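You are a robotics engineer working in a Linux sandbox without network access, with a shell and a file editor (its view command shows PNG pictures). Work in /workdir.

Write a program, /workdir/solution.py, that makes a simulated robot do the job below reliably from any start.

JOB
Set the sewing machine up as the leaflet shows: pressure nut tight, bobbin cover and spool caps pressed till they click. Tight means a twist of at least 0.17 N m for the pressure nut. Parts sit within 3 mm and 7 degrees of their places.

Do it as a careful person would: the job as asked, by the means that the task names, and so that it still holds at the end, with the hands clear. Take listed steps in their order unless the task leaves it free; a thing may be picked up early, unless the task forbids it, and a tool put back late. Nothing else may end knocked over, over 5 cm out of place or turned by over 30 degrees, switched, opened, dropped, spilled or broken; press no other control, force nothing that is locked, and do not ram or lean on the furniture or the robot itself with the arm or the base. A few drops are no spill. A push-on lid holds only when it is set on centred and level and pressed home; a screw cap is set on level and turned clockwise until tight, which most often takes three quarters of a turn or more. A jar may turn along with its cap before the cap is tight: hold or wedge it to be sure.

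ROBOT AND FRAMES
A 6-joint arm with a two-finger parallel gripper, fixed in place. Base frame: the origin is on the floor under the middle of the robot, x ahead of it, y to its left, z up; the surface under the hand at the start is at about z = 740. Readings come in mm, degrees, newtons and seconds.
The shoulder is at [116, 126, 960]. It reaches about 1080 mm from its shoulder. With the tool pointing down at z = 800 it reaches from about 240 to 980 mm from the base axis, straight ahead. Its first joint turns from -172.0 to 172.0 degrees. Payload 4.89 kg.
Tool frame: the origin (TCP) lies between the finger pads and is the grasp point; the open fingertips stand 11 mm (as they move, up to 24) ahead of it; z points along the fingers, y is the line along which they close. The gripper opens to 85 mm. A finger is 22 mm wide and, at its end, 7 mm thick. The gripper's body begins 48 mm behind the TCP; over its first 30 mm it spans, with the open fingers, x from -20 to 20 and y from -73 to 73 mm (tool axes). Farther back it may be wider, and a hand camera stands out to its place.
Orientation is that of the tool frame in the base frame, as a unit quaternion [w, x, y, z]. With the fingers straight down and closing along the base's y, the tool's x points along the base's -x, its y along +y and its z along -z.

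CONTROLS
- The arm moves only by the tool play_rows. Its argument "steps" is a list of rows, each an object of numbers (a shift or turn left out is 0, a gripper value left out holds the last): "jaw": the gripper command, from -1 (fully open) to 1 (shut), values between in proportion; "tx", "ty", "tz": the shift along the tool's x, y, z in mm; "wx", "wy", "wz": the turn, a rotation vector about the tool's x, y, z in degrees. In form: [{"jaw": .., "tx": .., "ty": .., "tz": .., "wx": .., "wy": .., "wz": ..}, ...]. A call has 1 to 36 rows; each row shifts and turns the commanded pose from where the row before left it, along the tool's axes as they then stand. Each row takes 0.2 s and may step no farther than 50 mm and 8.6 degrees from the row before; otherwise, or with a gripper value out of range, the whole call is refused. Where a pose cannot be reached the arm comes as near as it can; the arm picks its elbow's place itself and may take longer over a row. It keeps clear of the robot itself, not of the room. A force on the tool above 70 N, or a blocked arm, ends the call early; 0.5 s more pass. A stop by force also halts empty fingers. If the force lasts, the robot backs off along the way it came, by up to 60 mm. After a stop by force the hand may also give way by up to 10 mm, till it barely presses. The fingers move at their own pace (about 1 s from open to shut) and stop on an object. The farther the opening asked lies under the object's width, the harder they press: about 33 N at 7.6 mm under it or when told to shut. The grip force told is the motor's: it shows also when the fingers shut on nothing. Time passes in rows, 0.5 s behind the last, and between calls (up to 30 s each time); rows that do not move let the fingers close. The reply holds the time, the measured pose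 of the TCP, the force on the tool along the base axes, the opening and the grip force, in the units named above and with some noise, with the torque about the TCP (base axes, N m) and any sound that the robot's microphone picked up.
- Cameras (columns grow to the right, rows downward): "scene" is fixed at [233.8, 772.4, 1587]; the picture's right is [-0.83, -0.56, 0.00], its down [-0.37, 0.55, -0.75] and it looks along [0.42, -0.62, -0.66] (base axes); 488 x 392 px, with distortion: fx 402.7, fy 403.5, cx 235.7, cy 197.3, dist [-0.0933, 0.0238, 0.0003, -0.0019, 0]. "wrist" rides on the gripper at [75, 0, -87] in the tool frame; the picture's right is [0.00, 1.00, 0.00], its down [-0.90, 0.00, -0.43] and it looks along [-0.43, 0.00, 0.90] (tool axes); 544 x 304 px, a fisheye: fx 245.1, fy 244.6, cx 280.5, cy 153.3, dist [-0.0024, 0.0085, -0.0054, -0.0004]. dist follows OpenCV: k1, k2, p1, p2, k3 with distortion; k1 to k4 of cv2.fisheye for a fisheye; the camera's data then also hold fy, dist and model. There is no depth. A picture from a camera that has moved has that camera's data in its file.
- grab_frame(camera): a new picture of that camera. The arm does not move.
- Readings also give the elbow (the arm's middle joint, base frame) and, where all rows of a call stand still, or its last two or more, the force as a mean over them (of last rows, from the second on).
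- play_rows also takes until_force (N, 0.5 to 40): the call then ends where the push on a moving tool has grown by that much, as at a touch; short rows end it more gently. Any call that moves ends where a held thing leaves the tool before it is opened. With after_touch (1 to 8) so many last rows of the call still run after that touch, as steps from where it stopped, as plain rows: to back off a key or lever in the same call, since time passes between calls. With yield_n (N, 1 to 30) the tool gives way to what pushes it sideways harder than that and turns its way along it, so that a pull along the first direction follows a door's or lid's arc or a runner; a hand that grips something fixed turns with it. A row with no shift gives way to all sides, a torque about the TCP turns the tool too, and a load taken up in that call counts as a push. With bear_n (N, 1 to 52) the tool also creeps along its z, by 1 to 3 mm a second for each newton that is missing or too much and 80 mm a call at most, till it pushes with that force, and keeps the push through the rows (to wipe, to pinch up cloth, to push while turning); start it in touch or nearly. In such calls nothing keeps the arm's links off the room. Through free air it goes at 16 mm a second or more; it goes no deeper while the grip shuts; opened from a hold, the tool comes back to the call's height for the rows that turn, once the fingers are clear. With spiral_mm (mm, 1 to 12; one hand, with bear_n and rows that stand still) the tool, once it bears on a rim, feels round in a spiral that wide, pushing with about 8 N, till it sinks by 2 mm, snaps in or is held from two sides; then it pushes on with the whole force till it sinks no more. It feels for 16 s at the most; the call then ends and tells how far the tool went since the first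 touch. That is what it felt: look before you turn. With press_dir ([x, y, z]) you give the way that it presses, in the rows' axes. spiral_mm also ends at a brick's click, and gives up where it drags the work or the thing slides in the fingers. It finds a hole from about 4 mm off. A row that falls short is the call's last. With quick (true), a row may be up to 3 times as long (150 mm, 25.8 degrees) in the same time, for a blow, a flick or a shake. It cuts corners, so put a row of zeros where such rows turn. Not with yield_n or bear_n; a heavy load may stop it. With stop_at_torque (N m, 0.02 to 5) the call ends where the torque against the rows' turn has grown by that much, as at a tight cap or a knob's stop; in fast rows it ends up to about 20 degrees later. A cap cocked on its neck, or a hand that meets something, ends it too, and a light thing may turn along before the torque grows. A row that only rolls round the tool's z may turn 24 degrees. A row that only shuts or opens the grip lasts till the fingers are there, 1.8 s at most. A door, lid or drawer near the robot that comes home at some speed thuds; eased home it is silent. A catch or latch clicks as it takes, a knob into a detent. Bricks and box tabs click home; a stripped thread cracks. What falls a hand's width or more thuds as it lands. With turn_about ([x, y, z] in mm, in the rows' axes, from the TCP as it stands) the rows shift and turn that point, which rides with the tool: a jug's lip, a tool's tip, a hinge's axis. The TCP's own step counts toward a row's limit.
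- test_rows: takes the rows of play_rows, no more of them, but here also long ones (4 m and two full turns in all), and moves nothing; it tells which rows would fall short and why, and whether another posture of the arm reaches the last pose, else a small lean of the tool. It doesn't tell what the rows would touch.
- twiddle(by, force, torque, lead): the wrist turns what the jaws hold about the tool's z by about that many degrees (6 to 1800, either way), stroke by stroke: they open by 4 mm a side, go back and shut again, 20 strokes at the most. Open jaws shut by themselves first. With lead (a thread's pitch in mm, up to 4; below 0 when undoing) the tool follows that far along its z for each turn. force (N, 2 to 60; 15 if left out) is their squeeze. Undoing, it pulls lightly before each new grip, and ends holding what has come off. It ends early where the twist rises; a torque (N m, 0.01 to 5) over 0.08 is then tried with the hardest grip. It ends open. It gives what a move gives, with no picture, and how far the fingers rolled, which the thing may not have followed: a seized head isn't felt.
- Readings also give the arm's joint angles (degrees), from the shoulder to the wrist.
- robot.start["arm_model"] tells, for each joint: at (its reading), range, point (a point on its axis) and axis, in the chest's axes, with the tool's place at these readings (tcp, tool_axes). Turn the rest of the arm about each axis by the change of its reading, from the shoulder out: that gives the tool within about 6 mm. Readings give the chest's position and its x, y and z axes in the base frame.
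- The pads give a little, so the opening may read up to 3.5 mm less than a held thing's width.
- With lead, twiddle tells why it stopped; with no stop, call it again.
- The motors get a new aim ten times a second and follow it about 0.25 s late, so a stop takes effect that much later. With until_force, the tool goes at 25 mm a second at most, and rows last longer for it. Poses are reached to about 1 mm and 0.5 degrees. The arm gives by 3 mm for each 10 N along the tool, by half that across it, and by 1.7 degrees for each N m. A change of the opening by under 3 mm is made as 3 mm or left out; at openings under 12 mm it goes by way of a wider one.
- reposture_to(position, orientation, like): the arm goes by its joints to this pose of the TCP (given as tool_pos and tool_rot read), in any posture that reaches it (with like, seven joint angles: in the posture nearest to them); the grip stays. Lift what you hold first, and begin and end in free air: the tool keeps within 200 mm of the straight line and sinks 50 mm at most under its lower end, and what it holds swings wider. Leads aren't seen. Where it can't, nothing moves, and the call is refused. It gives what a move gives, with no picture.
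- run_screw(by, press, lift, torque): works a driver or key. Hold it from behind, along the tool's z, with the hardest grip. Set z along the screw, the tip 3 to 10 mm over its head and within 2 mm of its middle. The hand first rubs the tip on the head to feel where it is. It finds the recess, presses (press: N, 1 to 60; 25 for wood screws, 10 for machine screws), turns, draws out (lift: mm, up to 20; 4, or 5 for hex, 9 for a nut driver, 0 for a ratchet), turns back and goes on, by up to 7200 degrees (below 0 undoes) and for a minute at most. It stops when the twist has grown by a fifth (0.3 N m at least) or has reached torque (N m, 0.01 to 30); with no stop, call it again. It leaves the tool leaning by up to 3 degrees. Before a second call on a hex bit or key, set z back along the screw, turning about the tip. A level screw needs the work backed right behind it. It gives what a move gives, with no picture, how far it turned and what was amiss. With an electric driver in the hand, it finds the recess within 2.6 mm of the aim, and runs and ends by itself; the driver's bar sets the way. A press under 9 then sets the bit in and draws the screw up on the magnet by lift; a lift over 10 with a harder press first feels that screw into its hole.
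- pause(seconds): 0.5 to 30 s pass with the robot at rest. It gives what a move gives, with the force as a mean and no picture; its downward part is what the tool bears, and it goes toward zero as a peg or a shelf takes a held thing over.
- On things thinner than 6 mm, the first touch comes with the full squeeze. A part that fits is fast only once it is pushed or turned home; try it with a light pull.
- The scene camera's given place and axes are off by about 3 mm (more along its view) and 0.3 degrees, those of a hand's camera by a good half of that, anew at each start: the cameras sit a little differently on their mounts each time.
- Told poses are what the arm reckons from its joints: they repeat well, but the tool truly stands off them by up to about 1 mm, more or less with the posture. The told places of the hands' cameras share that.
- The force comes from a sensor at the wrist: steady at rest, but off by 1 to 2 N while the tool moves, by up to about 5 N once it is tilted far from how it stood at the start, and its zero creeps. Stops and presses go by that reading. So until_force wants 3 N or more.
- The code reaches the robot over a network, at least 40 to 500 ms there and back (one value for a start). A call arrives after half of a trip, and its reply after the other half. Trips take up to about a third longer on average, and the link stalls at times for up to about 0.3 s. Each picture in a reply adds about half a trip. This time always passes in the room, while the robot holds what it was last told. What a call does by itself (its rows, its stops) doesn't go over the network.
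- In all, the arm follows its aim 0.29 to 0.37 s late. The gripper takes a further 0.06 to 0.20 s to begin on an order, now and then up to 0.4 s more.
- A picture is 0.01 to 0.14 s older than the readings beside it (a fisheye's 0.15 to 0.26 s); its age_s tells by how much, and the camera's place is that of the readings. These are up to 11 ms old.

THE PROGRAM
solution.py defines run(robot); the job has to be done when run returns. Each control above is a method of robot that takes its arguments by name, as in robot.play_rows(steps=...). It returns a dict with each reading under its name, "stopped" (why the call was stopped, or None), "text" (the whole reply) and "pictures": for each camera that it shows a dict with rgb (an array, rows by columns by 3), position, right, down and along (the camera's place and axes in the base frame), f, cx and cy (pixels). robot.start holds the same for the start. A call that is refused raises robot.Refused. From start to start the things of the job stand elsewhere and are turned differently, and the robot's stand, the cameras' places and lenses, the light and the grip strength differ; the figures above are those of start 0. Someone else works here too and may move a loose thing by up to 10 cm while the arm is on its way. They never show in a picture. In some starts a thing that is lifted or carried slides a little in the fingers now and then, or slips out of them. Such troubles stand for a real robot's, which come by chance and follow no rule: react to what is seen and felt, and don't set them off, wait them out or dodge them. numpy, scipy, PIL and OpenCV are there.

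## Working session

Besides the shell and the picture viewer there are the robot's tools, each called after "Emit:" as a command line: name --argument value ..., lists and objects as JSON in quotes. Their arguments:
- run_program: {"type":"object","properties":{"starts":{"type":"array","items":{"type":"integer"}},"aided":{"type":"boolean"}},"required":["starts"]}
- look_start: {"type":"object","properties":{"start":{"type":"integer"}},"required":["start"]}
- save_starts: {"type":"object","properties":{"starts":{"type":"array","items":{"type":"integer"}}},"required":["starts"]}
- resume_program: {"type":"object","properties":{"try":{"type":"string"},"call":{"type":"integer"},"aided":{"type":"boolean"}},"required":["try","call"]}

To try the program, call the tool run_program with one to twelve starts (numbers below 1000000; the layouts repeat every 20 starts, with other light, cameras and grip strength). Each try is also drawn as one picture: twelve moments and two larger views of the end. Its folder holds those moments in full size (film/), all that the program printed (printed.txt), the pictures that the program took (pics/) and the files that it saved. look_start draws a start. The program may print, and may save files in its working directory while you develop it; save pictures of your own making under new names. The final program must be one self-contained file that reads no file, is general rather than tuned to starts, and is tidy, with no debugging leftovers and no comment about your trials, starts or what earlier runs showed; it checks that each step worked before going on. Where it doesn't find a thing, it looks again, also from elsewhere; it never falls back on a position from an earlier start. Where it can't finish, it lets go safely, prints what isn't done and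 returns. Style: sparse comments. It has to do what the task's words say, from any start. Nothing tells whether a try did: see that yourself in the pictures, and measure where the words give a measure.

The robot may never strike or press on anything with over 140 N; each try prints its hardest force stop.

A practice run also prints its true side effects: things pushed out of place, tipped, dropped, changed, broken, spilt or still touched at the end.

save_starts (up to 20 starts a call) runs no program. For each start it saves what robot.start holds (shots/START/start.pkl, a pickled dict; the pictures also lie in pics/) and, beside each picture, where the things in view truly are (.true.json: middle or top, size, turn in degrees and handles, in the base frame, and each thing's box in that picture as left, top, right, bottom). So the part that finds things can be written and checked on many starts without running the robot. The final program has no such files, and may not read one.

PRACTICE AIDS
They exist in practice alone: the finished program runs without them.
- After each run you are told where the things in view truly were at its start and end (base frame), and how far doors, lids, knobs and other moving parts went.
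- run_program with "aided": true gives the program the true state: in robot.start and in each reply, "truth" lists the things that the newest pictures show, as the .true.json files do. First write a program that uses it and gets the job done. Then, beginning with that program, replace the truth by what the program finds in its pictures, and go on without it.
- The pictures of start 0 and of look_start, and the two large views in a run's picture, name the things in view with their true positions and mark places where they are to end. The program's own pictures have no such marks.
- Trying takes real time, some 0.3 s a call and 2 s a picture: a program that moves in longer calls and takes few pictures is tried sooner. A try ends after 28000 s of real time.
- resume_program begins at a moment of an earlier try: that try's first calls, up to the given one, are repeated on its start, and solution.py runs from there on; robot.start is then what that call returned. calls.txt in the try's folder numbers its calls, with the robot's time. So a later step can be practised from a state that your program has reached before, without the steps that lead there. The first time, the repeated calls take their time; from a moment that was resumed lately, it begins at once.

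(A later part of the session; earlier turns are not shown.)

View /workdir/v/m0.png

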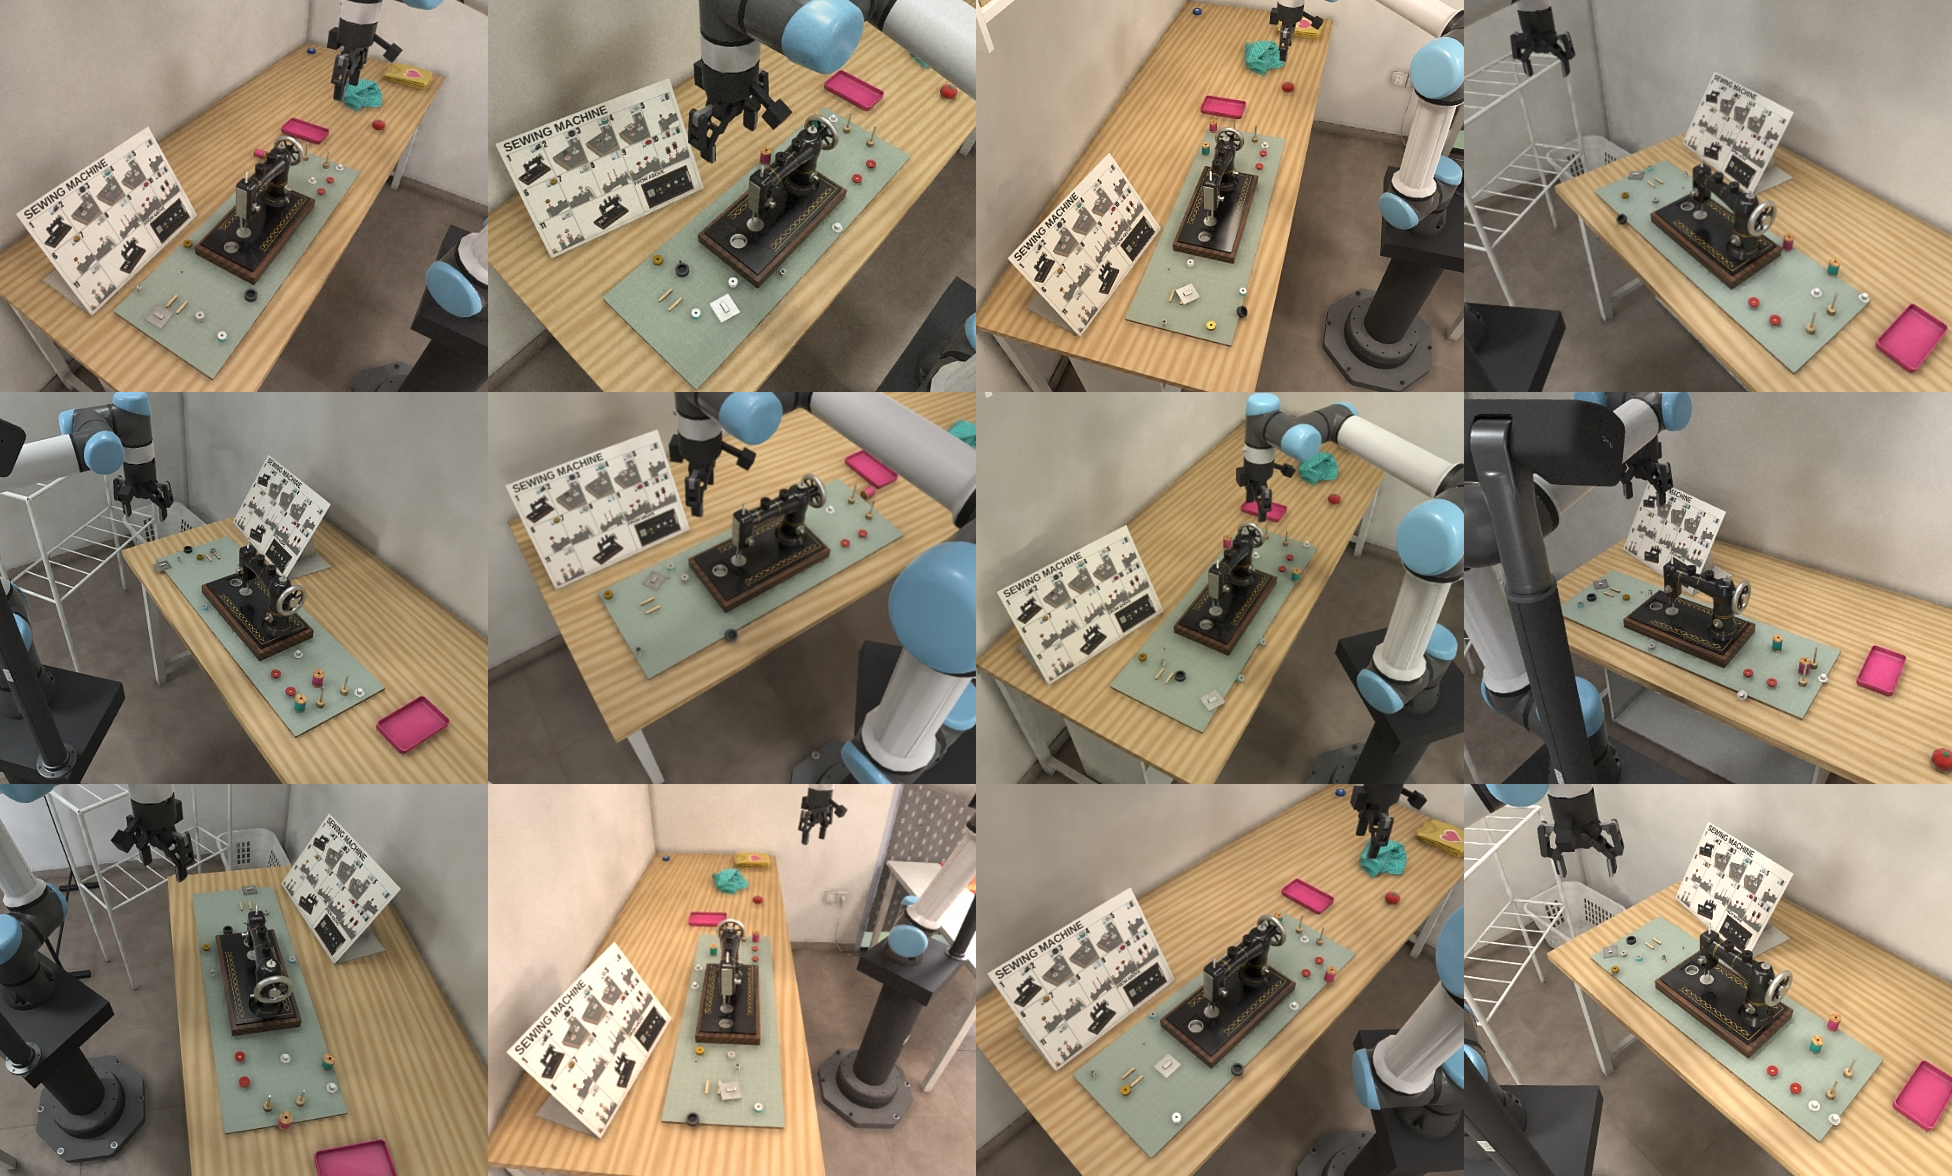

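View /workdir/v/m1.png

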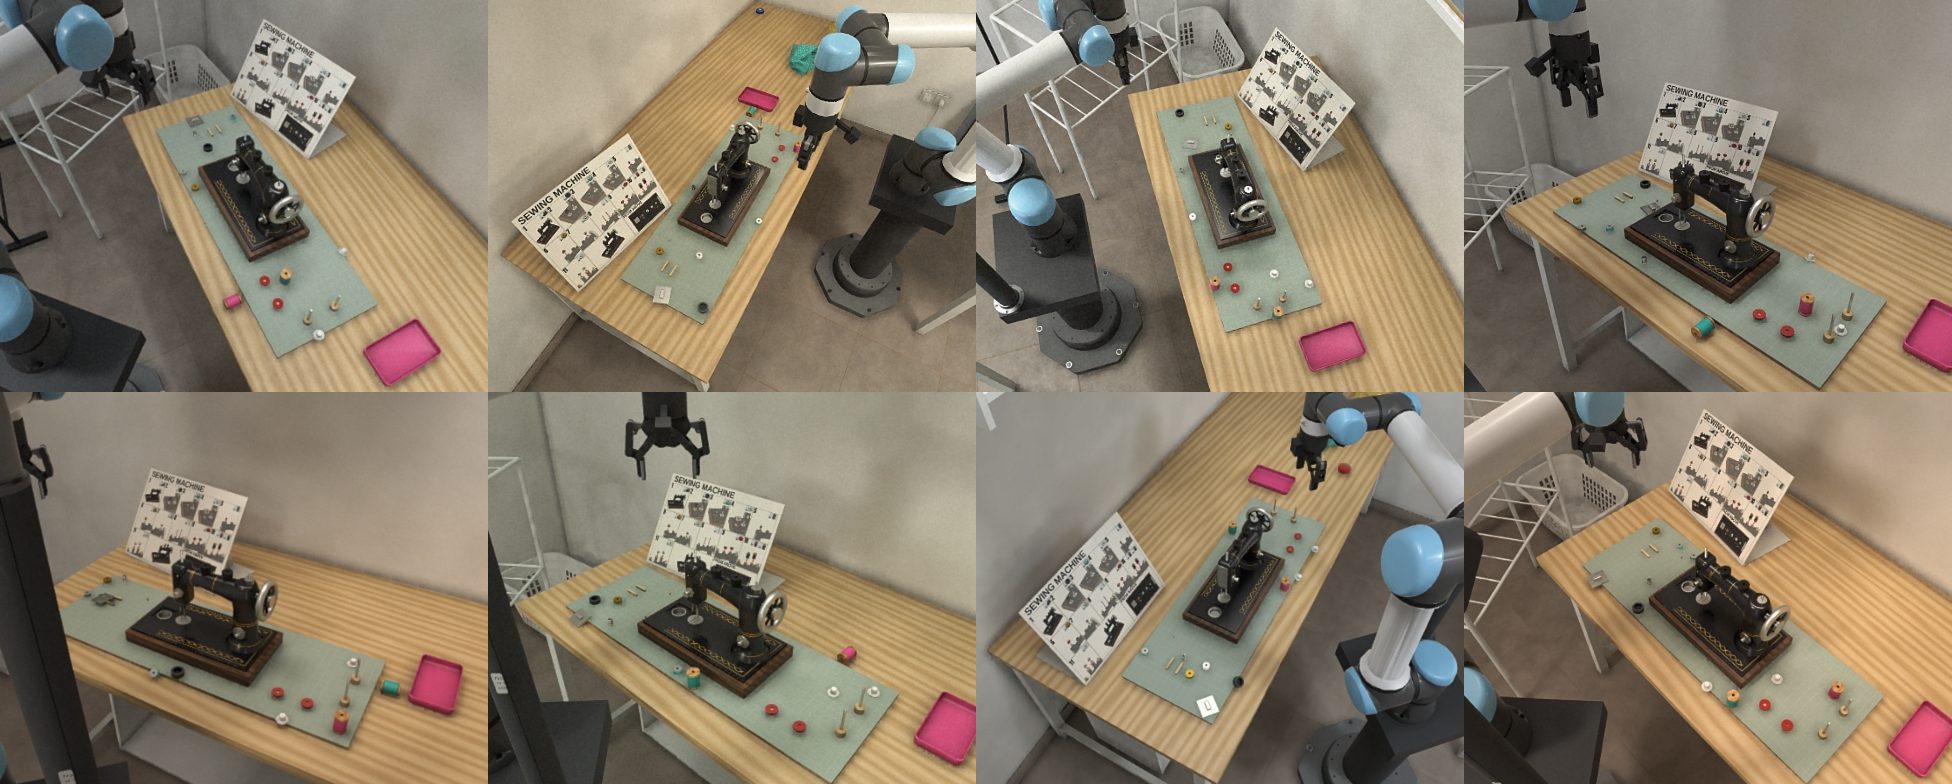

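```bash
cd /workdir; cat > lay.py <<'E'
import json,pickle,numpy as np
rows={}
for s in range(20):
    T={}
    for c in ['scene','wrist']:
        for t in json.load(open(f'shots/{s}/pics/000_{c}.true.json'))['things']:
            T[(t['name'],tuple(t['centre']))]=t
    T=list(T.values())
    f=[t for t in T if t['name']=='spool felt']
    yaw=np.radians(f[0]['yaw']+90)
    R=np.array([[np.cos(yaw),-np.sin(yaw)],[np.sin(yaw),np.cos(yaw)]])
    fm=np.mean([t['centre'][:2] for t in f],0)
    o=fm-R@np.array([-85,-278])
    print(s,len(f),o.round(),round(np.degrees(yaw)),'robot in M',(R.T@-o).round())
    for t in T:
        p=R.T@(np.array(t['centre'][:2])-o)
        rows.setdefault(t['name'],[]).append(f"{s}:({p[0]:.0f},{p[1]:.0f},{t['centre'][2]:.0f}"+(f",T{t['tilt']}" if t['tilt'] else '')+f")r{np.hypot(*t['centre'][:2]):.0f}")
for k,v in rows.items():
    if k in('spool felt','sewing machine'): v=v[:4]
    print(k,' '.join(v))
E
python3 lay.py
```

```text
0 2 [633.  58.] 0 robot in M [-633.  -58.]
1 2 [583. -92.] 0 robot in M [-583.   92.]
2 2 [683. 108.] 0 robot in M [-683. -108.]
3 2 [ 489. -548.] -45 robot in M [-733.   42.]
4 2 [ 560. -477.] -45 robot in M [-733.  -58.]
5 2 [ 453. -442.] -45 robot in M [-633.   -8.]
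6 2 [ 418. -477.] -45 robot in M [-633.   42.]
7 2 [633. 108.] 0 robot in M [-633. -108.]
8 2 [ 489. -478.] -45 robot in M [-683.   -8.]
9 2 [336. 630.] 45 robot in M [-683. -208.]
10 2 [ 489. -336.] -45 robot in M [-583. -108.]
11 2 [ 453. -513.] -45 robot in M [-683.   42.]
12 2 [ 630. -336.] -45 robot in M [-683. -208.]
13 2 [633. 358.] 0 robot in M [-633. -358.]
14 2 [633.   8.] 0 robot in M [-633.   -8.]
15 2 [733. -92.] 0 robot in M [-733.   92.]
16 2 [ 524. -442.] -45 robot in M [-683.  -58.]
17 2 [ 383. -442.] -45 robot in M [-583.   42.]
18 2 [ 383. -513.] -45 robot in M [-633.   92.]
19 2 [ 418. -477.] -45 robot in M [-633.   42.]
bobbin case 0:(-106,212,757)r592 1:(63,262,757)r668 2:(-154,330,755,T45)r687 3:(-158,241,753,T30)r608 4:(-28,416,757)r850 5:(-157,202,753,T31)r520 6:(-11,312,757)r678 7:(-32,367,757)r766 8:(-49,219,757)r674 9:(72,427,757)r987 10:(-145,137,757)r502 11:(-11,393,757)r758 12:(-24,264,757)r811 13:(-127,391,757)r904 14:(-68,395,757)r694 15:(122,338,757)r890 16:(-135,-9,757)r550 17:(-84,380,757)r603 18:(-156,288,755,T40)r516 19:(-127,184,757)r525
full bobbin 0:(-111,342,756)r658 1:(-36,317,756)r591 2:(-143,267,756)r657 3:(67,415,756)r882 4:(-124,103,756)r630 5:(113,225,756)r781 6:(-160,232,750,T32)r510 7:(-81,371,756)r731 8:(130,61,756)r816 9:(-87,386,756)r841 10:(134,171,756)r769 11:(-48,309,756)r689 12:(117,365,756)r984 13:(-147,42,756)r629 14:(80,210,756)r746 15:(-96,239,756)r654 16:(-157,39,751,T45)r535 17:(-128,-4,756)r457 18:(131,334,756)r801 19:(110,284,756)r782
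empty bobbin 0:(-37,328,756)r710 1:(-44,206,756)r551 2:(29,212,756)r781 3:(-27,248,756)r735 4:(48,364,756)r888 5:(59,211,756)r725 6:(-159,83,751,T36)r476 7:(-129,47,756)r527 8:(94,287,756)r831 9:(-13,224,756)r797 10:(-125,329,756)r633 11:(-70,359,756)r690 12:(-137,201,756)r682 13:(-32,249,756)r854 14:(-140,-43,756)r494 15:(-146,293,756)r620 16:(19,418,756)r848 17:(-45,205,756)r562 18:(-51,288,756)r614 19:(112,223,756)r767
presser spring 0:(137,351,760)r872 1:(-114,113,760)r469 2:(37,421,760)r893 5:(-77,418,760)r700 6:(58,295,760)r736 8:(-120,43,760)r565 9:(-32,267,760)r806 10:(107,396,760)r854 11:(3,248,760)r716 15:(-127,67,760)r607 16:(137,376,760)r928 17:(-120,259,760)r512 18:(19,295,760)r683 19:(-48,235,760)r616
spool pin 0:(40,-383,786)r747 0:(-40,-383,786)r676 1:(40,-383,786)r783 1:(-40,-383,786)r721 3:(40,-383,786)r882 3:(-39,-383,786)r813 4:(40,-383,786)r838 4:(-40,-384,786)r766 5:(40,-383,786)r770 5:(-40,-383,786)r701 6:(40,-383,786)r796 6:(-40,-383,786)r730 7:(40,-383,786)r727 7:(-40,-383,786)r654 8:(39,-383,786)r814 8:(-40,-383,786)r745 10:(40,-383,786)r681 10:(-40,-382,786)r608 11:(41,-383,786)r839 11:(-40,-383,786)r771 12:(40,-383,786)r744 12:(-40,-383,786)r666 13:(40,-383,786)r673 13:(-40,-383,786)r594 14:(40,-383,786)r770 14:(-40,-383,786)r702 15:(40,-383,786)r907 15:(-40,-383,786)r840 16:(40,-383,786)r793 16:(-40,-383,786)r720 17:(40,-383,786)r754 17:(-41,-383,786)r689 18:(40,-383,786)r824 18:(-40,-383,786)r760 19:(40,-383,786)r796 19:(-40,-383,786)r730
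spool felt 0:(-85,-243,761)r578 0:(-85,-313,761)r604 1:(-85,-243,761)r600 1:(-85,-313,761)r642
teal spool 0:(89,-260,771)r750 1:(116,-337,771)r820 2:(118,-268,771)r817 3:(149,-307,771)r948 4:(-92,-365,771)r710 6:(-143,-225,771)r558 7:(56,-264,771)r706 8:(133,-299,771)r866 9:(77,-276,771)r763 10:(113,-361,771)r740 11:(48,-281,771)r799 12:(-36,-262,771)r650 13:(117,-454,754,T90)r756 14:(6,-424,771)r762 15:(-187,-177,754,T90)r609 16:(56,-461,755,T90)r842 17:(-135,-63,771)r460 18:(130,-226,771)r826 19:(-134,-185,771)r548
pink spool 0:(188,-320,754,T90)r862 1:(141,-132,771)r758 2:(126,-402,771)r861 3:(131,-166,771)r889 4:(-3,-322,771)r777 5:(42,-458,755,T90)r811 6:(146,-270,771)r839 7:(6,-367,771)r689 8:(-9,-427,771)r794 9:(-89,-384,771)r619 10:(-145,-278,771)r470 11:(142,-275,771)r883 12:(-185,-255,754,T90)r501 13:(-142,-336,771)r491 14:(-138,-286,771)r568 15:(-5,-307,771)r830 16:(-114,-397,771)r662 17:(181,-276,754,T90)r828 18:(-134,-84,771)r529 19:(61,-340,771)r791
bobbin cover 0:(45,382,756)r808 1:(-72,264,756)r539 2:(4,317,763,T11)r808 3:(8,412,756)r829 4:(-148,376,756)r729 5:(99,283,756)r787 6:(-127,336,756)r586 7:(50,400,756)r851 8:(59,419,756)r857 9:(-16,341,761,T8)r864 10:(-8,249,756)r677 11:(-90,402,756)r694 12:(-11,410,756)r913 13:(2,414,756)r1000 14:(-65,251,756)r624 15:(45,225,756)r789 16:(20,361,762,T14)r818 17:(-157,349,754,T20)r525 18:(-115,394,756)r600 19:(-149,350,756)r574
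pressure nut 0:(129,166,757)r794 1:(123,283,757)r731 2:(-85,395,757)r781 3:(-89,330,757)r706 4:(-13,349,757)r827 5:(118,411,757)r860 6:(120,308,757)r799 7:(27,266,757)r759 8:(-127,152,757)r578 9:(77,216,757)r870 10:(12,367,757)r762 11:(-134,318,757)r614 12:(-127,125,757)r649 13:(88,297,757)r974 14:(84,279,757)r772 15:(-78,412,757)r729 16:(104,416,757)r919 17:(-44,327,757)r610 18:(-23,334,757)r657 19:(97,381,757)r805
spool cap 0:(-84,-401,757)r647 0:(-35,-284,757)r639 1:(97,-397,757)r838 1:(-133,-81,757)r482 2:(-82,-365,757)r654 2:(28,-258,757)r727 3:(60,-323,757)r873 3:(138,-413,757)r983 4:(74,-406,757)r879 4:(15,-210,757)r763 5:(47,-301,757)r741 5:(146,-23,757)r779 6:(30,-270,757)r732 6:(-110,-420,757)r697 7:(7,-423,757)r713 7:(-159,-263,753,T32)r499 8:(32,-262,757)r759 8:(128,-359,757)r884 9:(127,-77,757)r821 9:(127,-182,757)r810 10:(-129,-123,757)r454 10:(5,-364,757)r642 11:(-87,-370,757)r724 11:(-84,-423,757)r758 12:(157,-259,754,T41)r842 12:(-33,-426,757)r686 13:(144,-328,757)r778 14:(44,-301,757)r738 14:(133,-362,757)r844 15:(160,-223,753,T30)r947 15:(-4,-391,757)r874 16:(98,-359,757)r837 16:(-147,-282,757)r582 17:(50,-314,757)r726 17:(111,-383,757)r813 18:(-156,-151,754,T43)r535 18:(-161,-296,753,T28)r611 19:(-149,-113,757)r508 19:(-9,-216,757)r676
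sewing machine 0:(0,0,872)r636 1:(0,0,872)r590 4:(0,0,872)r736 5:(1,1,872)r634
sewing machine board 5:(-0,3,753)r633 6:(-0,1,753)r634
```

Emit:
look_start --start 1

```text
time: 0.0
tool_pos: [547.3, 118.5, 1216.0]
tool_rot: [0.0, 0.001, 1.0, 0.0]
contact_force: [0.0, 0.0, 0.0]
moment: [0.0, 0.0, 0.0]
grip_width: 85.0
grip_force: 0.0
joint angles: [-1.8, -0.2, 0.0, 79.5, 79.3, 90.0, -1.8]
elbow: [58.1, 7.0, 1384.8]
chest position: [0.1, 0.0, 959.9]
chest axes: [[1.0, -0.0002, 0.0], [0.0002, 1.0, 0.0], [0.0, 0.0, 1.0]]
pictures: runs/002_start1/pics/000_scene.png, runs/002_start1/pics/000_wrist.png
```

```bash
cd /workdir; mkdir -p src; cat > src/geo.py <<'E'
import cv2
import numpy as np
from scipy import ndimage, optimize
from scipy.spatial.transform import Rotation

UP = np.array([0.0, 0.0, 1.0])


def unit(v):
    v = np.asarray(v, float)
    return v / np.linalg.norm(v, axis=-1, keepdims=True)


def rot(axis, degrees):
    return Rotation.from_rotvec(unit(axis) * np.radians(degrees)).as_matrix()


def down(yaw):
    """Tool pointing down; at yaw 0 the hand camera is on the -x side."""
    return rot(UP, yaw) @ np.diag([-1.0, 1.0, -1.0])


class View:
    """A picture with its camera."""

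    def __init__(self, pic):
        self.rgb = pic.get("rgb")
        self.pos = np.array(pic["position"], float)
        u, _, vt = np.linalg.svd(np.array([pic["right"], pic["down"], pic["along"]], float).T)
        self.axes = u @ vt
        self.focal = np.array([pic["f"], pic.get("fy", pic["f"])], float)
        self.centre = np.array([pic["cx"], pic["cy"]], float)
        self.dist = np.array(pic["dist"], float)
        self.fisheye = pic["model"] == "fisheye"

    def project(self, points):
        q = (np.asarray(points, float) - self.pos) @ self.axes
        k = self.dist
        if self.fisheye:
            r = np.maximum(np.hypot(q[..., 0], q[..., 1]), 1e-9)
            t = np.arctan2(r, q[..., 2])
            s = t * t
            gain = t * (1 + s * (k[0] + s * (k[1] + s * (k[2] + s * k[3])))) / r
            xy = q[..., :2] * gain[..., None]
        else:
            x, y = q[..., 0] / q[..., 2], q[..., 1] / q[..., 2]
            s = x * x + y * y
            g = 1 + s * (k[0] + s * (k[1] + s * k[4]))
            xy = np.stack([x * g + 2 * k[2] * x * y + k[3] * (s + 2 * x * x),
                           y * g + k[2] * (s + 2 * y * y) + 2 * k[3] * x * y], -1)
        return xy * self.focal + self.centre

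    def rays(self, pixels):
        xy = (np.asarray(pixels, float) - self.centre) / self.focal
        k = self.dist
        if self.fisheye:
            r = np.maximum(np.hypot(xy[..., 0], xy[..., 1]), 1e-9)
            t = r
            for _ in range(6):
                s = t * t
                t = r / (1 + s * (k[0] + s * (k[1] + s * (k[2] + s * k[3]))))
            q = np.concatenate([xy * (np.sin(t) / r)[..., None], np.cos(t)[..., None]], -1)
        else:
            x, y = xy[..., 0], xy[..., 1]
            for _ in range(8):
                s = x * x + y * y
                g = 1 + s * (k[0] + s * (k[1] + s * k[4]))
                x, y = ((xy[..., 0] - 2 * k[2] * x * y - k[3] * (s + 2 * x * x)) / g,
                        (xy[..., 1] - k[2] * (s + 2 * y * y) - 2 * k[3] * x * y) / g)
            q = unit(np.stack([x, y, np.ones_like(x)], -1))
        return q @ self.axes.T

    def on_level(self, pixels, z):
        d = self.rays(pixels)
        return self.pos + d * ((z - self.pos[2]) / d[..., 2])[..., None]
E
cat > dev.py <<'E'
import sys,json,pickle,glob,os
sys.path.insert(0,'/workdir/src')
from geo import *
np.set_printoptions(precision=2,suppress=True,linewidth=160)
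def load(path):
    p=json.load(open(path.replace('.png','.json'))); p['rgb']=cv2.imread(path)[...,::-1].copy(); return View(p)
def tri(obs):
    A=np.zeros((3,3));b=np.zeros(3)
    for v,px in obs:
        d=v.rays(px);P=np.eye(3)-np.outer(d,d);A+=P;b+=P@v.pos
    x=np.linalg.solve(A,b)
    return x,[float(np.linalg.norm(v.project(x)-px).round(2)) for v,px in obs]
def sheet(ims,cols,out,scale=1,labels=None):
    ims=[cv2.resize(np.ascontiguousarray(i),None,fx=scale,fy=scale,interpolation=cv2.INTER_CUBIC if scale>1 else cv2.INTER_AREA) for i in ims]
    h=max(i.shape[0] for i in ims);w=max(i.shape[1] for i in ims)
    S=np.zeros((h*((len(ims)+cols-1)//cols),w*cols,3),np.uint8)
    for k,i in enumerate(ims):
        if i.ndim==2:i=np.dstack([i]*3)
        if labels: cv2.putText(i,str(labels[k]),(3,14),0,0.5,(255,255,0),1)
        S[k//cols*h:k//cols*h+i.shape[0],k%cols*w:k%cols*w+i.shape[1]]=i
    cv2.imwrite(out,S[...,::-1])
E
python3 -c "
from dev import *
s=load('shots/0/pics/000_scene.png');w=load('shots/0/pics/000_wrist.png')
for p in [(275,945),(592,648)]: print(s.on_level(np.array(p)/3-.33,742)-[633,58,0])
s1=load('shots/15/pics/000_scene.png'); s1.pos-=[733,-92,0]; s.pos-=[633,58,0]
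print(tri([(s,np.array([48,643])/3),(s1,np.array([1665-1464,82]))]))
print(tri([(s,np.array([443,380])/3),(s1,np.array([1777-1464,111]))]))
"
```

```text
[184.44 469.55 742.  ]
[183.34  54.99 742.  ]
(array([ 334.68,  470.8 , 1006.03]), [3.1, 2.01])
(array([ 350.65,   44.72, 1005.01]), [4.79, 4.8])
```

```bash
cd /workdir; cat > src/arm0.py <<'E'


class Arm:
    def __init__(self, robot):
        self.robot = robot
        self.jaw = 1 - 2 * min(robot.start["grip_width"], 85) / 85
        self.take(robot.start)
        self.truth = robot.start.get("truth")

    def take(self, r):
        self.last = r
        if "tool_pos" in r:
            self.pos = np.array(r["tool_pos"], float)
            self.R = Rotation.from_quat(np.roll(r["tool_rot"], -1)).as_matrix()
        return r

    def rows(self, p0, R0, p1, R1, step=40, turn=8):
        w = Rotation.from_matrix(R0.T @ R1).as_rotvec()
        n = max(1, int(np.ceil(max(np.linalg.norm(p1 - p0) / step, np.degrees(np.linalg.norm(w)) / turn))))
        out = []
        for i in range(n):
            t = (R0 @ Rotation.from_rotvec(w * i / n).as_matrix()).T @ (p1 - p0) / n
            out.append(dict(zip(("tx", "ty", "tz", "wx", "wy", "wz"), map(float, [*t, *np.degrees(w) / n])), jaw=self.jaw))
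        return out

    def go(self, p, R=None, step=40, **kw):
        p = np.array(p, float)
        R = self.R if R is None else R
        rows = self.rows(self.pos, self.R, p, R, step)
        for i in range(0, len(rows), 36):
            r = self.take(self.robot.play_rows(steps=rows[i:i + 36], **kw))
            if r["stopped"]:
                break
        print("go", p.round(1), "err", (self.pos - p).round(2), np.degrees(Rotation.from_matrix(R.T @ self.R).as_rotvec()).round(2), r["stopped"], r["contact_force"], list(r.get("pictures", {})))
        return r

    def look(self):
        return self.robot.grab_frame(camera="wrist")


def frame(truth):
    f = [t for t in truth if t["name"] == "spool felt"]
    yaw = f[0]["yaw"] + 90
    R = rot(UP, yaw)
    o = np.mean([t["centre"] for t in f], 0) - R @ [-85, -278, 0]
    o[2] = 0
    return o, R, yaw
E
cat > src/x1.py <<'E'

def run(robot):
    a = Arm(robot)
    print(robot.start["truth"])
    t = robot.start["truth"]
    o, M, yaw = frame(t["things"] if isinstance(t, dict) else t)
    W = lambda *p: o + M @ np.array(p, float)
    R = M @ rot([0, 1, 0], -34.5) @ down(0)
    n = M @ [-np.cos(np.pi / 6), 0, 0.5]
    r = a.go(W(0, 300, 1150), R)
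    print(r["text"]); print(r.keys())
    def at(y, s, d):
        c = W(183 + 0.5 * s, y, 742 + 0.866 * s) + n * d
        a.go(c - R @ [75, 0, -87], R)
        return a.look()
    r = at(270, 150, 270)
    print(r["text"]); print(r.keys())
    for y, s in [(400, 200), (310, 200), (230, 200), (230, 120), (310, 120), (400, 120), (400, 55), (300, 55), (240, 55)]:
        at(y, s, 150)
    at(270, 260, 170)
    at(130, 260, 150)
    at(270, 260, 170)
    R = down(yaw)
    a.go(W(0, 250, 1060), R)
    for y in (110, 60, 0, -60, -110):
        a.go(W(30, y, 1030), R); a.look()
    R = down(yaw - 90)
    a.go(W(30, 110, 1050), R); a.look()
    a.go(W(30, 200, 1050), R); a.look()
    a.go(W(30, 200, 930), R); a.look()
    a.go(W(30, 200, 840), R); a.look()
    a.go(W(30, 200, 1050), R)
E
cat src/geo.py src/arm0.py src/x1.py > solution.py
```

```text
(no output)
```

Emit:
run_program --starts '[0]' --aided true

```text
start 0: the program ran to its end; ended at 50 s after 47 calls; force stops 0; side effects: none; picture: runs/003_start0/film.png
truly, at the start (base frame, mm): bobbin case middle [527.0, 270.0, 757.0], turned 96.0 degrees; full bobbin middle [522.0, 400.0, 756.0], turned -116.0 degrees; empty bobbin middle [596.0, 386.0, 756.0], turned 173.0 degrees; presser spring middle [770.0, 409.0, 760.0], turned 8.0 degrees; spool pin middle [673.0, -325.0, 786.0], turned -90.0 degrees; spool felt middle [548.0, -185.0, 761.0], turned -90.0 degrees; teal spool middle [722.0, -202.0, 771.0], turned -106.0 degrees; spool pin middle [593.0, -325.0, 786.0], turned -90.0 degrees; spool felt middle [548.0, -255.0, 761.0], turned -90.0 degrees; pink spool middle [821.0, -262.0, 754.0], turned -84.0 degrees; bobbin cover middle [678.0, 440.0, 756.0], turned 93.0 degrees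; pressure nut middle [762.0, 224.0, 757.0], turned 77.0 degrees; spool cap middle [549.0, -343.0, 757.0], turned 166.0 degrees; spool cap middle [598.0, -226.0, 757.0], turned 178.0 degrees; sewing machine middle [633.0, 58.0, 872.0], turned -90.0 degrees
truly, at the end (base frame, mm): bobbin case middle [527.0, 270.0, 757.0], turned 96.0 degrees; full bobbin middle [522.0, 400.0, 756.0], turned -116.0 degrees; empty bobbin middle [596.0, 386.0, 756.0], turned 173.0 degrees; presser spring middle [770.0, 409.0, 760.0], turned 8.0 degrees; spool pin middle [673.0, -325.0, 786.0], turned -90.0 degrees; spool felt middle [548.0, -185.0, 761.0], turned -90.0 degrees; teal spool middle [722.0, -202.0, 771.0], turned -106.0 degrees; spool pin middle [593.0, -325.0, 786.0], turned -90.0 degrees; spool felt middle [548.0, -255.0, 761.0], turned -90.0 degrees; pink spool middle [821.0, -262.0, 754.0], turned -84.0 degrees; bobbin cover middle [678.0, 440.0, 756.0], turned 93.0 degrees; pressure nut middle [762.0, 224.0, 757.0], turned 77.0 degrees; spool cap middle [549.0, -343.0, 757.0], turned 166.0 degrees; spool cap middle [598.0, -226.0, 757.0], turned 178.0 degrees; sewing machine middle [630.0, 51.0, 872.0], turned -89.0 degrees; sewing machine leaflet middle [916.0, 318.0, 873.0], turned -90.0 degrees
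contact_force', 'moment', 'grip_width', 'grip_force', 'joint angles', 'elbow', "joints allow a turn about the tool's z of", 'chest position', 'chest axes', 'truth', 'pictures'])
go [768.3 328.  977.7] err [-0.86  0.7   0.02] [-0.18  0.06 -0.18] None [-0.9, 0.5, 2.9] []
taken
dict_keys(['stopped', 'text', 'taken', 'truth', 'pictures'])
go [897.2 458.  961. ] err [0.32 0.2  0.72] [ 0.08  0.31 -0.14] None [-0.1, 0.5, 2.7] []
go [897.2 368.  961. ] err [-0.48  0.2  -0.78] [-0.11 -0.05  0.03] None [-0.6, 0.6, 3.0] []
go [897.2 288.  961. ] err [ 0.02 -0.3   0.32] [-0.44 -0.41  0.14] None [0.2, 1.3, 3.0] []
go [857.2 288.  891.7] err [0.62 1.9  6.2 ] [ 0.62 -0.41  0.05] None [-0.2, 0.7, 1.8] []
go [857.2 368.  891.7] err [-1.18 -1.7  -6.  ] [-0.03  0.56 -0.11] None [0.2, 0.4, 3.5] []
go [857.2 458.  891.7] err [ 0.22  0.   -0.  ] [ 0.15 -0.05 -0.29] None [0.0, 0.4, 2.6] []
go [824.7 458.  835.4] err [-0.08  0.4  -0.31] [-0.08  0.2   0.51] None [-0.1, 0.2, 2.7] []
go [824.7 358.  835.4] err [0.82 0.1  0.49] [-0.32 -0.16 -0.26] None [0.1, 0.5, 3.0] []
go [824.7 298.  835.4] err [-1.98 42.    4.79] [-0.31 -0.41 -0.62] stopped in row 2: the arm was blocked (forearm on something outside); the commanded pose is now the measured one [-0.6, 1.4, 2.3] []
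go [ 909.9  328.  1022.9] err [-0.66  0.    0.26] [-0.1  -0.19 -0.33] None [-0.7, 0.5, 2.5] []
go [ 927.2  188.  1012.9] err [-0.18  0.3  -0.44] [-0.08  0.2   0.14] None [0.3, 0.5, 2.3] []
go [ 909.9  328.  1022.9] err [ 1.04 -1.6  -0.74] [0.03 0.2  0.11] None [0.1, 1.1, 3.2] []
go [ 633.  308. 1060.] err [ 0.2  1.2 -1.2] [ 0.11 -0.23  0.11] None [0.4, -0.5, 0.2] []
go [ 663.  168. 1030.] err [ 0.1 -0.5 -0.1] [-0.34 -0.11  0.11] None [0.2, -0.2, 0.3] []
go [ 663.  118. 1030.] err [-0.2  0.5  0.1] [ 0.    0.34 -0.46] None [0.8, -0.5, 0.0] []
go [ 663.   58. 1030.] err [ 0.1 -0.5  0.3] [ 0.23 -0.34  0.  ] None [0.9, 0.3, 0.5] []
go [ 663.   -2. 1030.] err [0.  0.2 0.2] [-0.11 -0.11  0.  ] None [0.4, -0.1, 0.2] []
go [ 663.  -52. 1030.] err [-0.7  0.1  0.1] [0.11 0.34 0.  ] None [-0.5, -0.5, -0.2] []
go [ 663.  168. 1050.] err [ 1.4 -0.2 -0.1] [-0.24 -0.08  0.16] None [0.4, 0.6, 1.1] []
go [ 663.  258. 1050.] err [-0.7  0.5  0.2] [0.16 0.16 0.16] None [0.7, -0.1, 0.2] []
go [663. 258. 930.] err [ 0.2 -0.9  0.4] [ 0.08 -0.08 -0.32] None [0.6, -0.9, 1.0] []
go [663. 258. 840.] err [0.3 0.3 0. ] [-0.16 -0.16  0.08] None [0.9, -0.8, 0.5] []
go [ 663.  258. 1050.] err [-0.1 -0.5  0.1] [-0.16  0.32  0.16] None [0.2, 0.3, 0.0] []
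```

```bash
cd /workdir; ls runs/003_start0 runs/003_start0/pics runs/003_start0/film; cut -c1-600 runs/003_start0/printed.txt | head -22; cut -c1-300 runs/003_start0/calls.txt | head -5
cat > t.py <<'E'
from dev import *
fs=sorted(glob.glob('runs/003_start0/pics/*wrist.png'))
print(fs)
ys,ss=np.meshgrid(np.arange(475,45,-.25),np.arange(305,-5,-.25))
P=np.stack([633+183+.5*ss,58+ys,742+.866*ss],-1)
ims=[]
for f in fs[:13]:
    v=load(f); ims.append(v.rgb[::-1,::-1])
sheet(ims[1:7],2,'v/a.png',1.8)
sheet(ims[7:13],2,'v/b.png',1.8)
E
python3 t.py
```

```text
runs/003_start0:
calls.txt
film
film.png
pics
printed.txt
solution.py

runs/003_start0/film:
00_0s.png
01_6s.png
02_12s.png
03_12s.png
04_18s.png
05_23s.png
06_30s.png
07_37s.png
08_43s.png
09_43s.png
10_48s.png
11_50s.png

runs/003_start0/pics:
000_scene.json
000_scene.png
000_wrist.json
000_wrist.png
004_wrist.json
004_wrist.png
006_wrist.json
006_wrist.png
008_wrist.json
008_wrist.png
011_wrist.json
011_wrist.png
013_wrist.json
013_wrist.png
015_wrist.json
015_wrist.png
017_wrist.json
017_wrist.png
020_wrist.json
020_wrist.png
022_wrist.json
022_wrist.png
024_wrist.json
024_wrist.png
027_wrist.json
027_wrist.png
029_wrist.json
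029_wrist.png
031_wrist.json
031_wrist.png
035_wrist.json
035_wrist.png
037_wrist.json
037_wrist.png
039_wrist.json
039_wrist.png
042_wrist.json
042_wrist.png
044_wrist.json
044_wrist.png
047_wrist.json
047_wrist.png
049_wrist.json
049_wrist.png
051_wrist.json
051_wrist.png
054_wrist.json
054_wrist.png
[{'name': 'bobbin case', 'centre': [527.0, 270.0, 757.0], 'size': [32.0, 32.0, 14.0], 'yaw': 96.0, 'tilt': 0, 'foot_top_z': [750.0, 764.0]}, {'name': 'full bobbin', 'centre': [522.0, 400.0, 756.0], 'size': [21.0, 21.0, 12.0], 'yaw': -116.0, 'tilt': 0, 'foot_top_z': [750.0, 761.0]}, {'name': 'empty bobbin', 'centre': [596.0, 386.0, 756.0], 'size': [21.0, 21.0, 12.0], 'yaw': 173.0, 'tilt': 0, 'foot_top_z': [750.0, 761.0]}, {'name': 'presser spring', 'centre': [770.0, 409.0, 760.0], 'size': [12.0, 12.0, 20.0], 'yaw': 8.0, 'tilt': 0, 'foot_top_z': [750.0, 770.0]}, {'name': 'spool pin', 'centre': [
go [ 633.  358. 1150.] err [0.5 0.1 0.2] [ 0.07 -0.05  0.22] None [0.1, 0.6, 3.1] []
time: 3.7
tool_pos: [633.5, 358.1, 1150.2]
tool_rot: [0.297, 0.002, 0.955, 0.0]
contact_force: [0.1, 0.6, 3.1]
moment: [-0.07, 0.25, -0.07]
grip_width: 85.1
grip_force: 0.0
joint angles: [25.7, 10.8, 0.0, 91.1, 133.7, 104.3, 21.8]
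elbow: [129.0, 41.0, 1377.1]
joints allow a turn about the tool's z of: [150.0, -190.0]
chest position: [0.1, -0.0, 960.0]
chest axes: [[1.0, 0.0, 0.0], [0.0, 1.0, 0.0], [0.0, 0.0, 1.0]]
dict_keys(['stopped', 'text', 'time', 'tool_pos', 'tool_rot', 'contact_force', 'moment', 'grip_width', 'grip_force', 'joint angles', 'elbow', "joints allow a turn about the tool's z of", 'chest position', 'chest axes', 'truth', 'pictures'])
go [768.3 328.  977.7] err [-0.86  0.7   0.02] [-0.18  0.06 -0.18] None [-0.9, 0.5, 2.9] []
taken
dict_keys(['stopped', 'text', 'taken', 'truth', 'pictures'])
go [897.2 458.  961. ] err [0.32 0.2  0.72] [ 0.08  0.31 -0.14] None [-0.1, 0.5, 2.7] []
go [897.2 368.  961. ] err [-0.48  0.2  -0.78] [-0.11 -0.05  0.03] None [-0.6, 0.6, 3.0] []
go [897.2 288.  961. ] err [ 0.02 -0.3   0.32] [-0.44 -0.41  0.14] None [0.2, 1.3, 3.0] []
go [857.2 288.  891.7] err [0.62 1.9  6.2 ] [ 0.62 -0.41  0.05] None [-0.2, 0.7, 1.8] []
1 3.7 s play_rows
2 6.5 s play_rows
3 6.6 s grab_frame
4 8.4 s play_rows
5 8.5 s grab_frame
['runs/003_start0/pics/000_wrist.png', 'runs/003_start0/pics/004_wrist.png', 'runs/003_start0/pics/006_wrist.png', 'runs/003_start0/pics/008_wrist.png', 'runs/003_start0/pics/011_wrist.png', 'runs/003_start0/pics/013_wrist.png', 'runs/003_start0/pics/015_wrist.png', 'runs/003_start0/pics/017_wrist.png', 'runs/003_start0/pics/020_wrist.png', 'runs/003_start0/pics/022_wrist.png', 'runs/003_start0/pics/024_wrist.png', 'runs/003_start0/pics/027_wrist.png', 'runs/003_start0/pics/029_wrist.png', 'runs/003_start0/pics/031_wrist.png', 'runs/003_start0/pics/035_wrist.png', 'runs/003_start0/pics/037_wrist.png', 'runs/003_start0/pics/039_wrist.png', 'runs/003_start0/pics/042_wrist.png', 'runs/003_start0/pics/044_wrist.png', 'runs/003_start0/pics/047_wrist.png',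 'runs/003_start0/pics/049_wrist.png', 'runs/003_start0/pics/051_wrist.png', 'runs/003_start0/pics/054_wrist.png']
```

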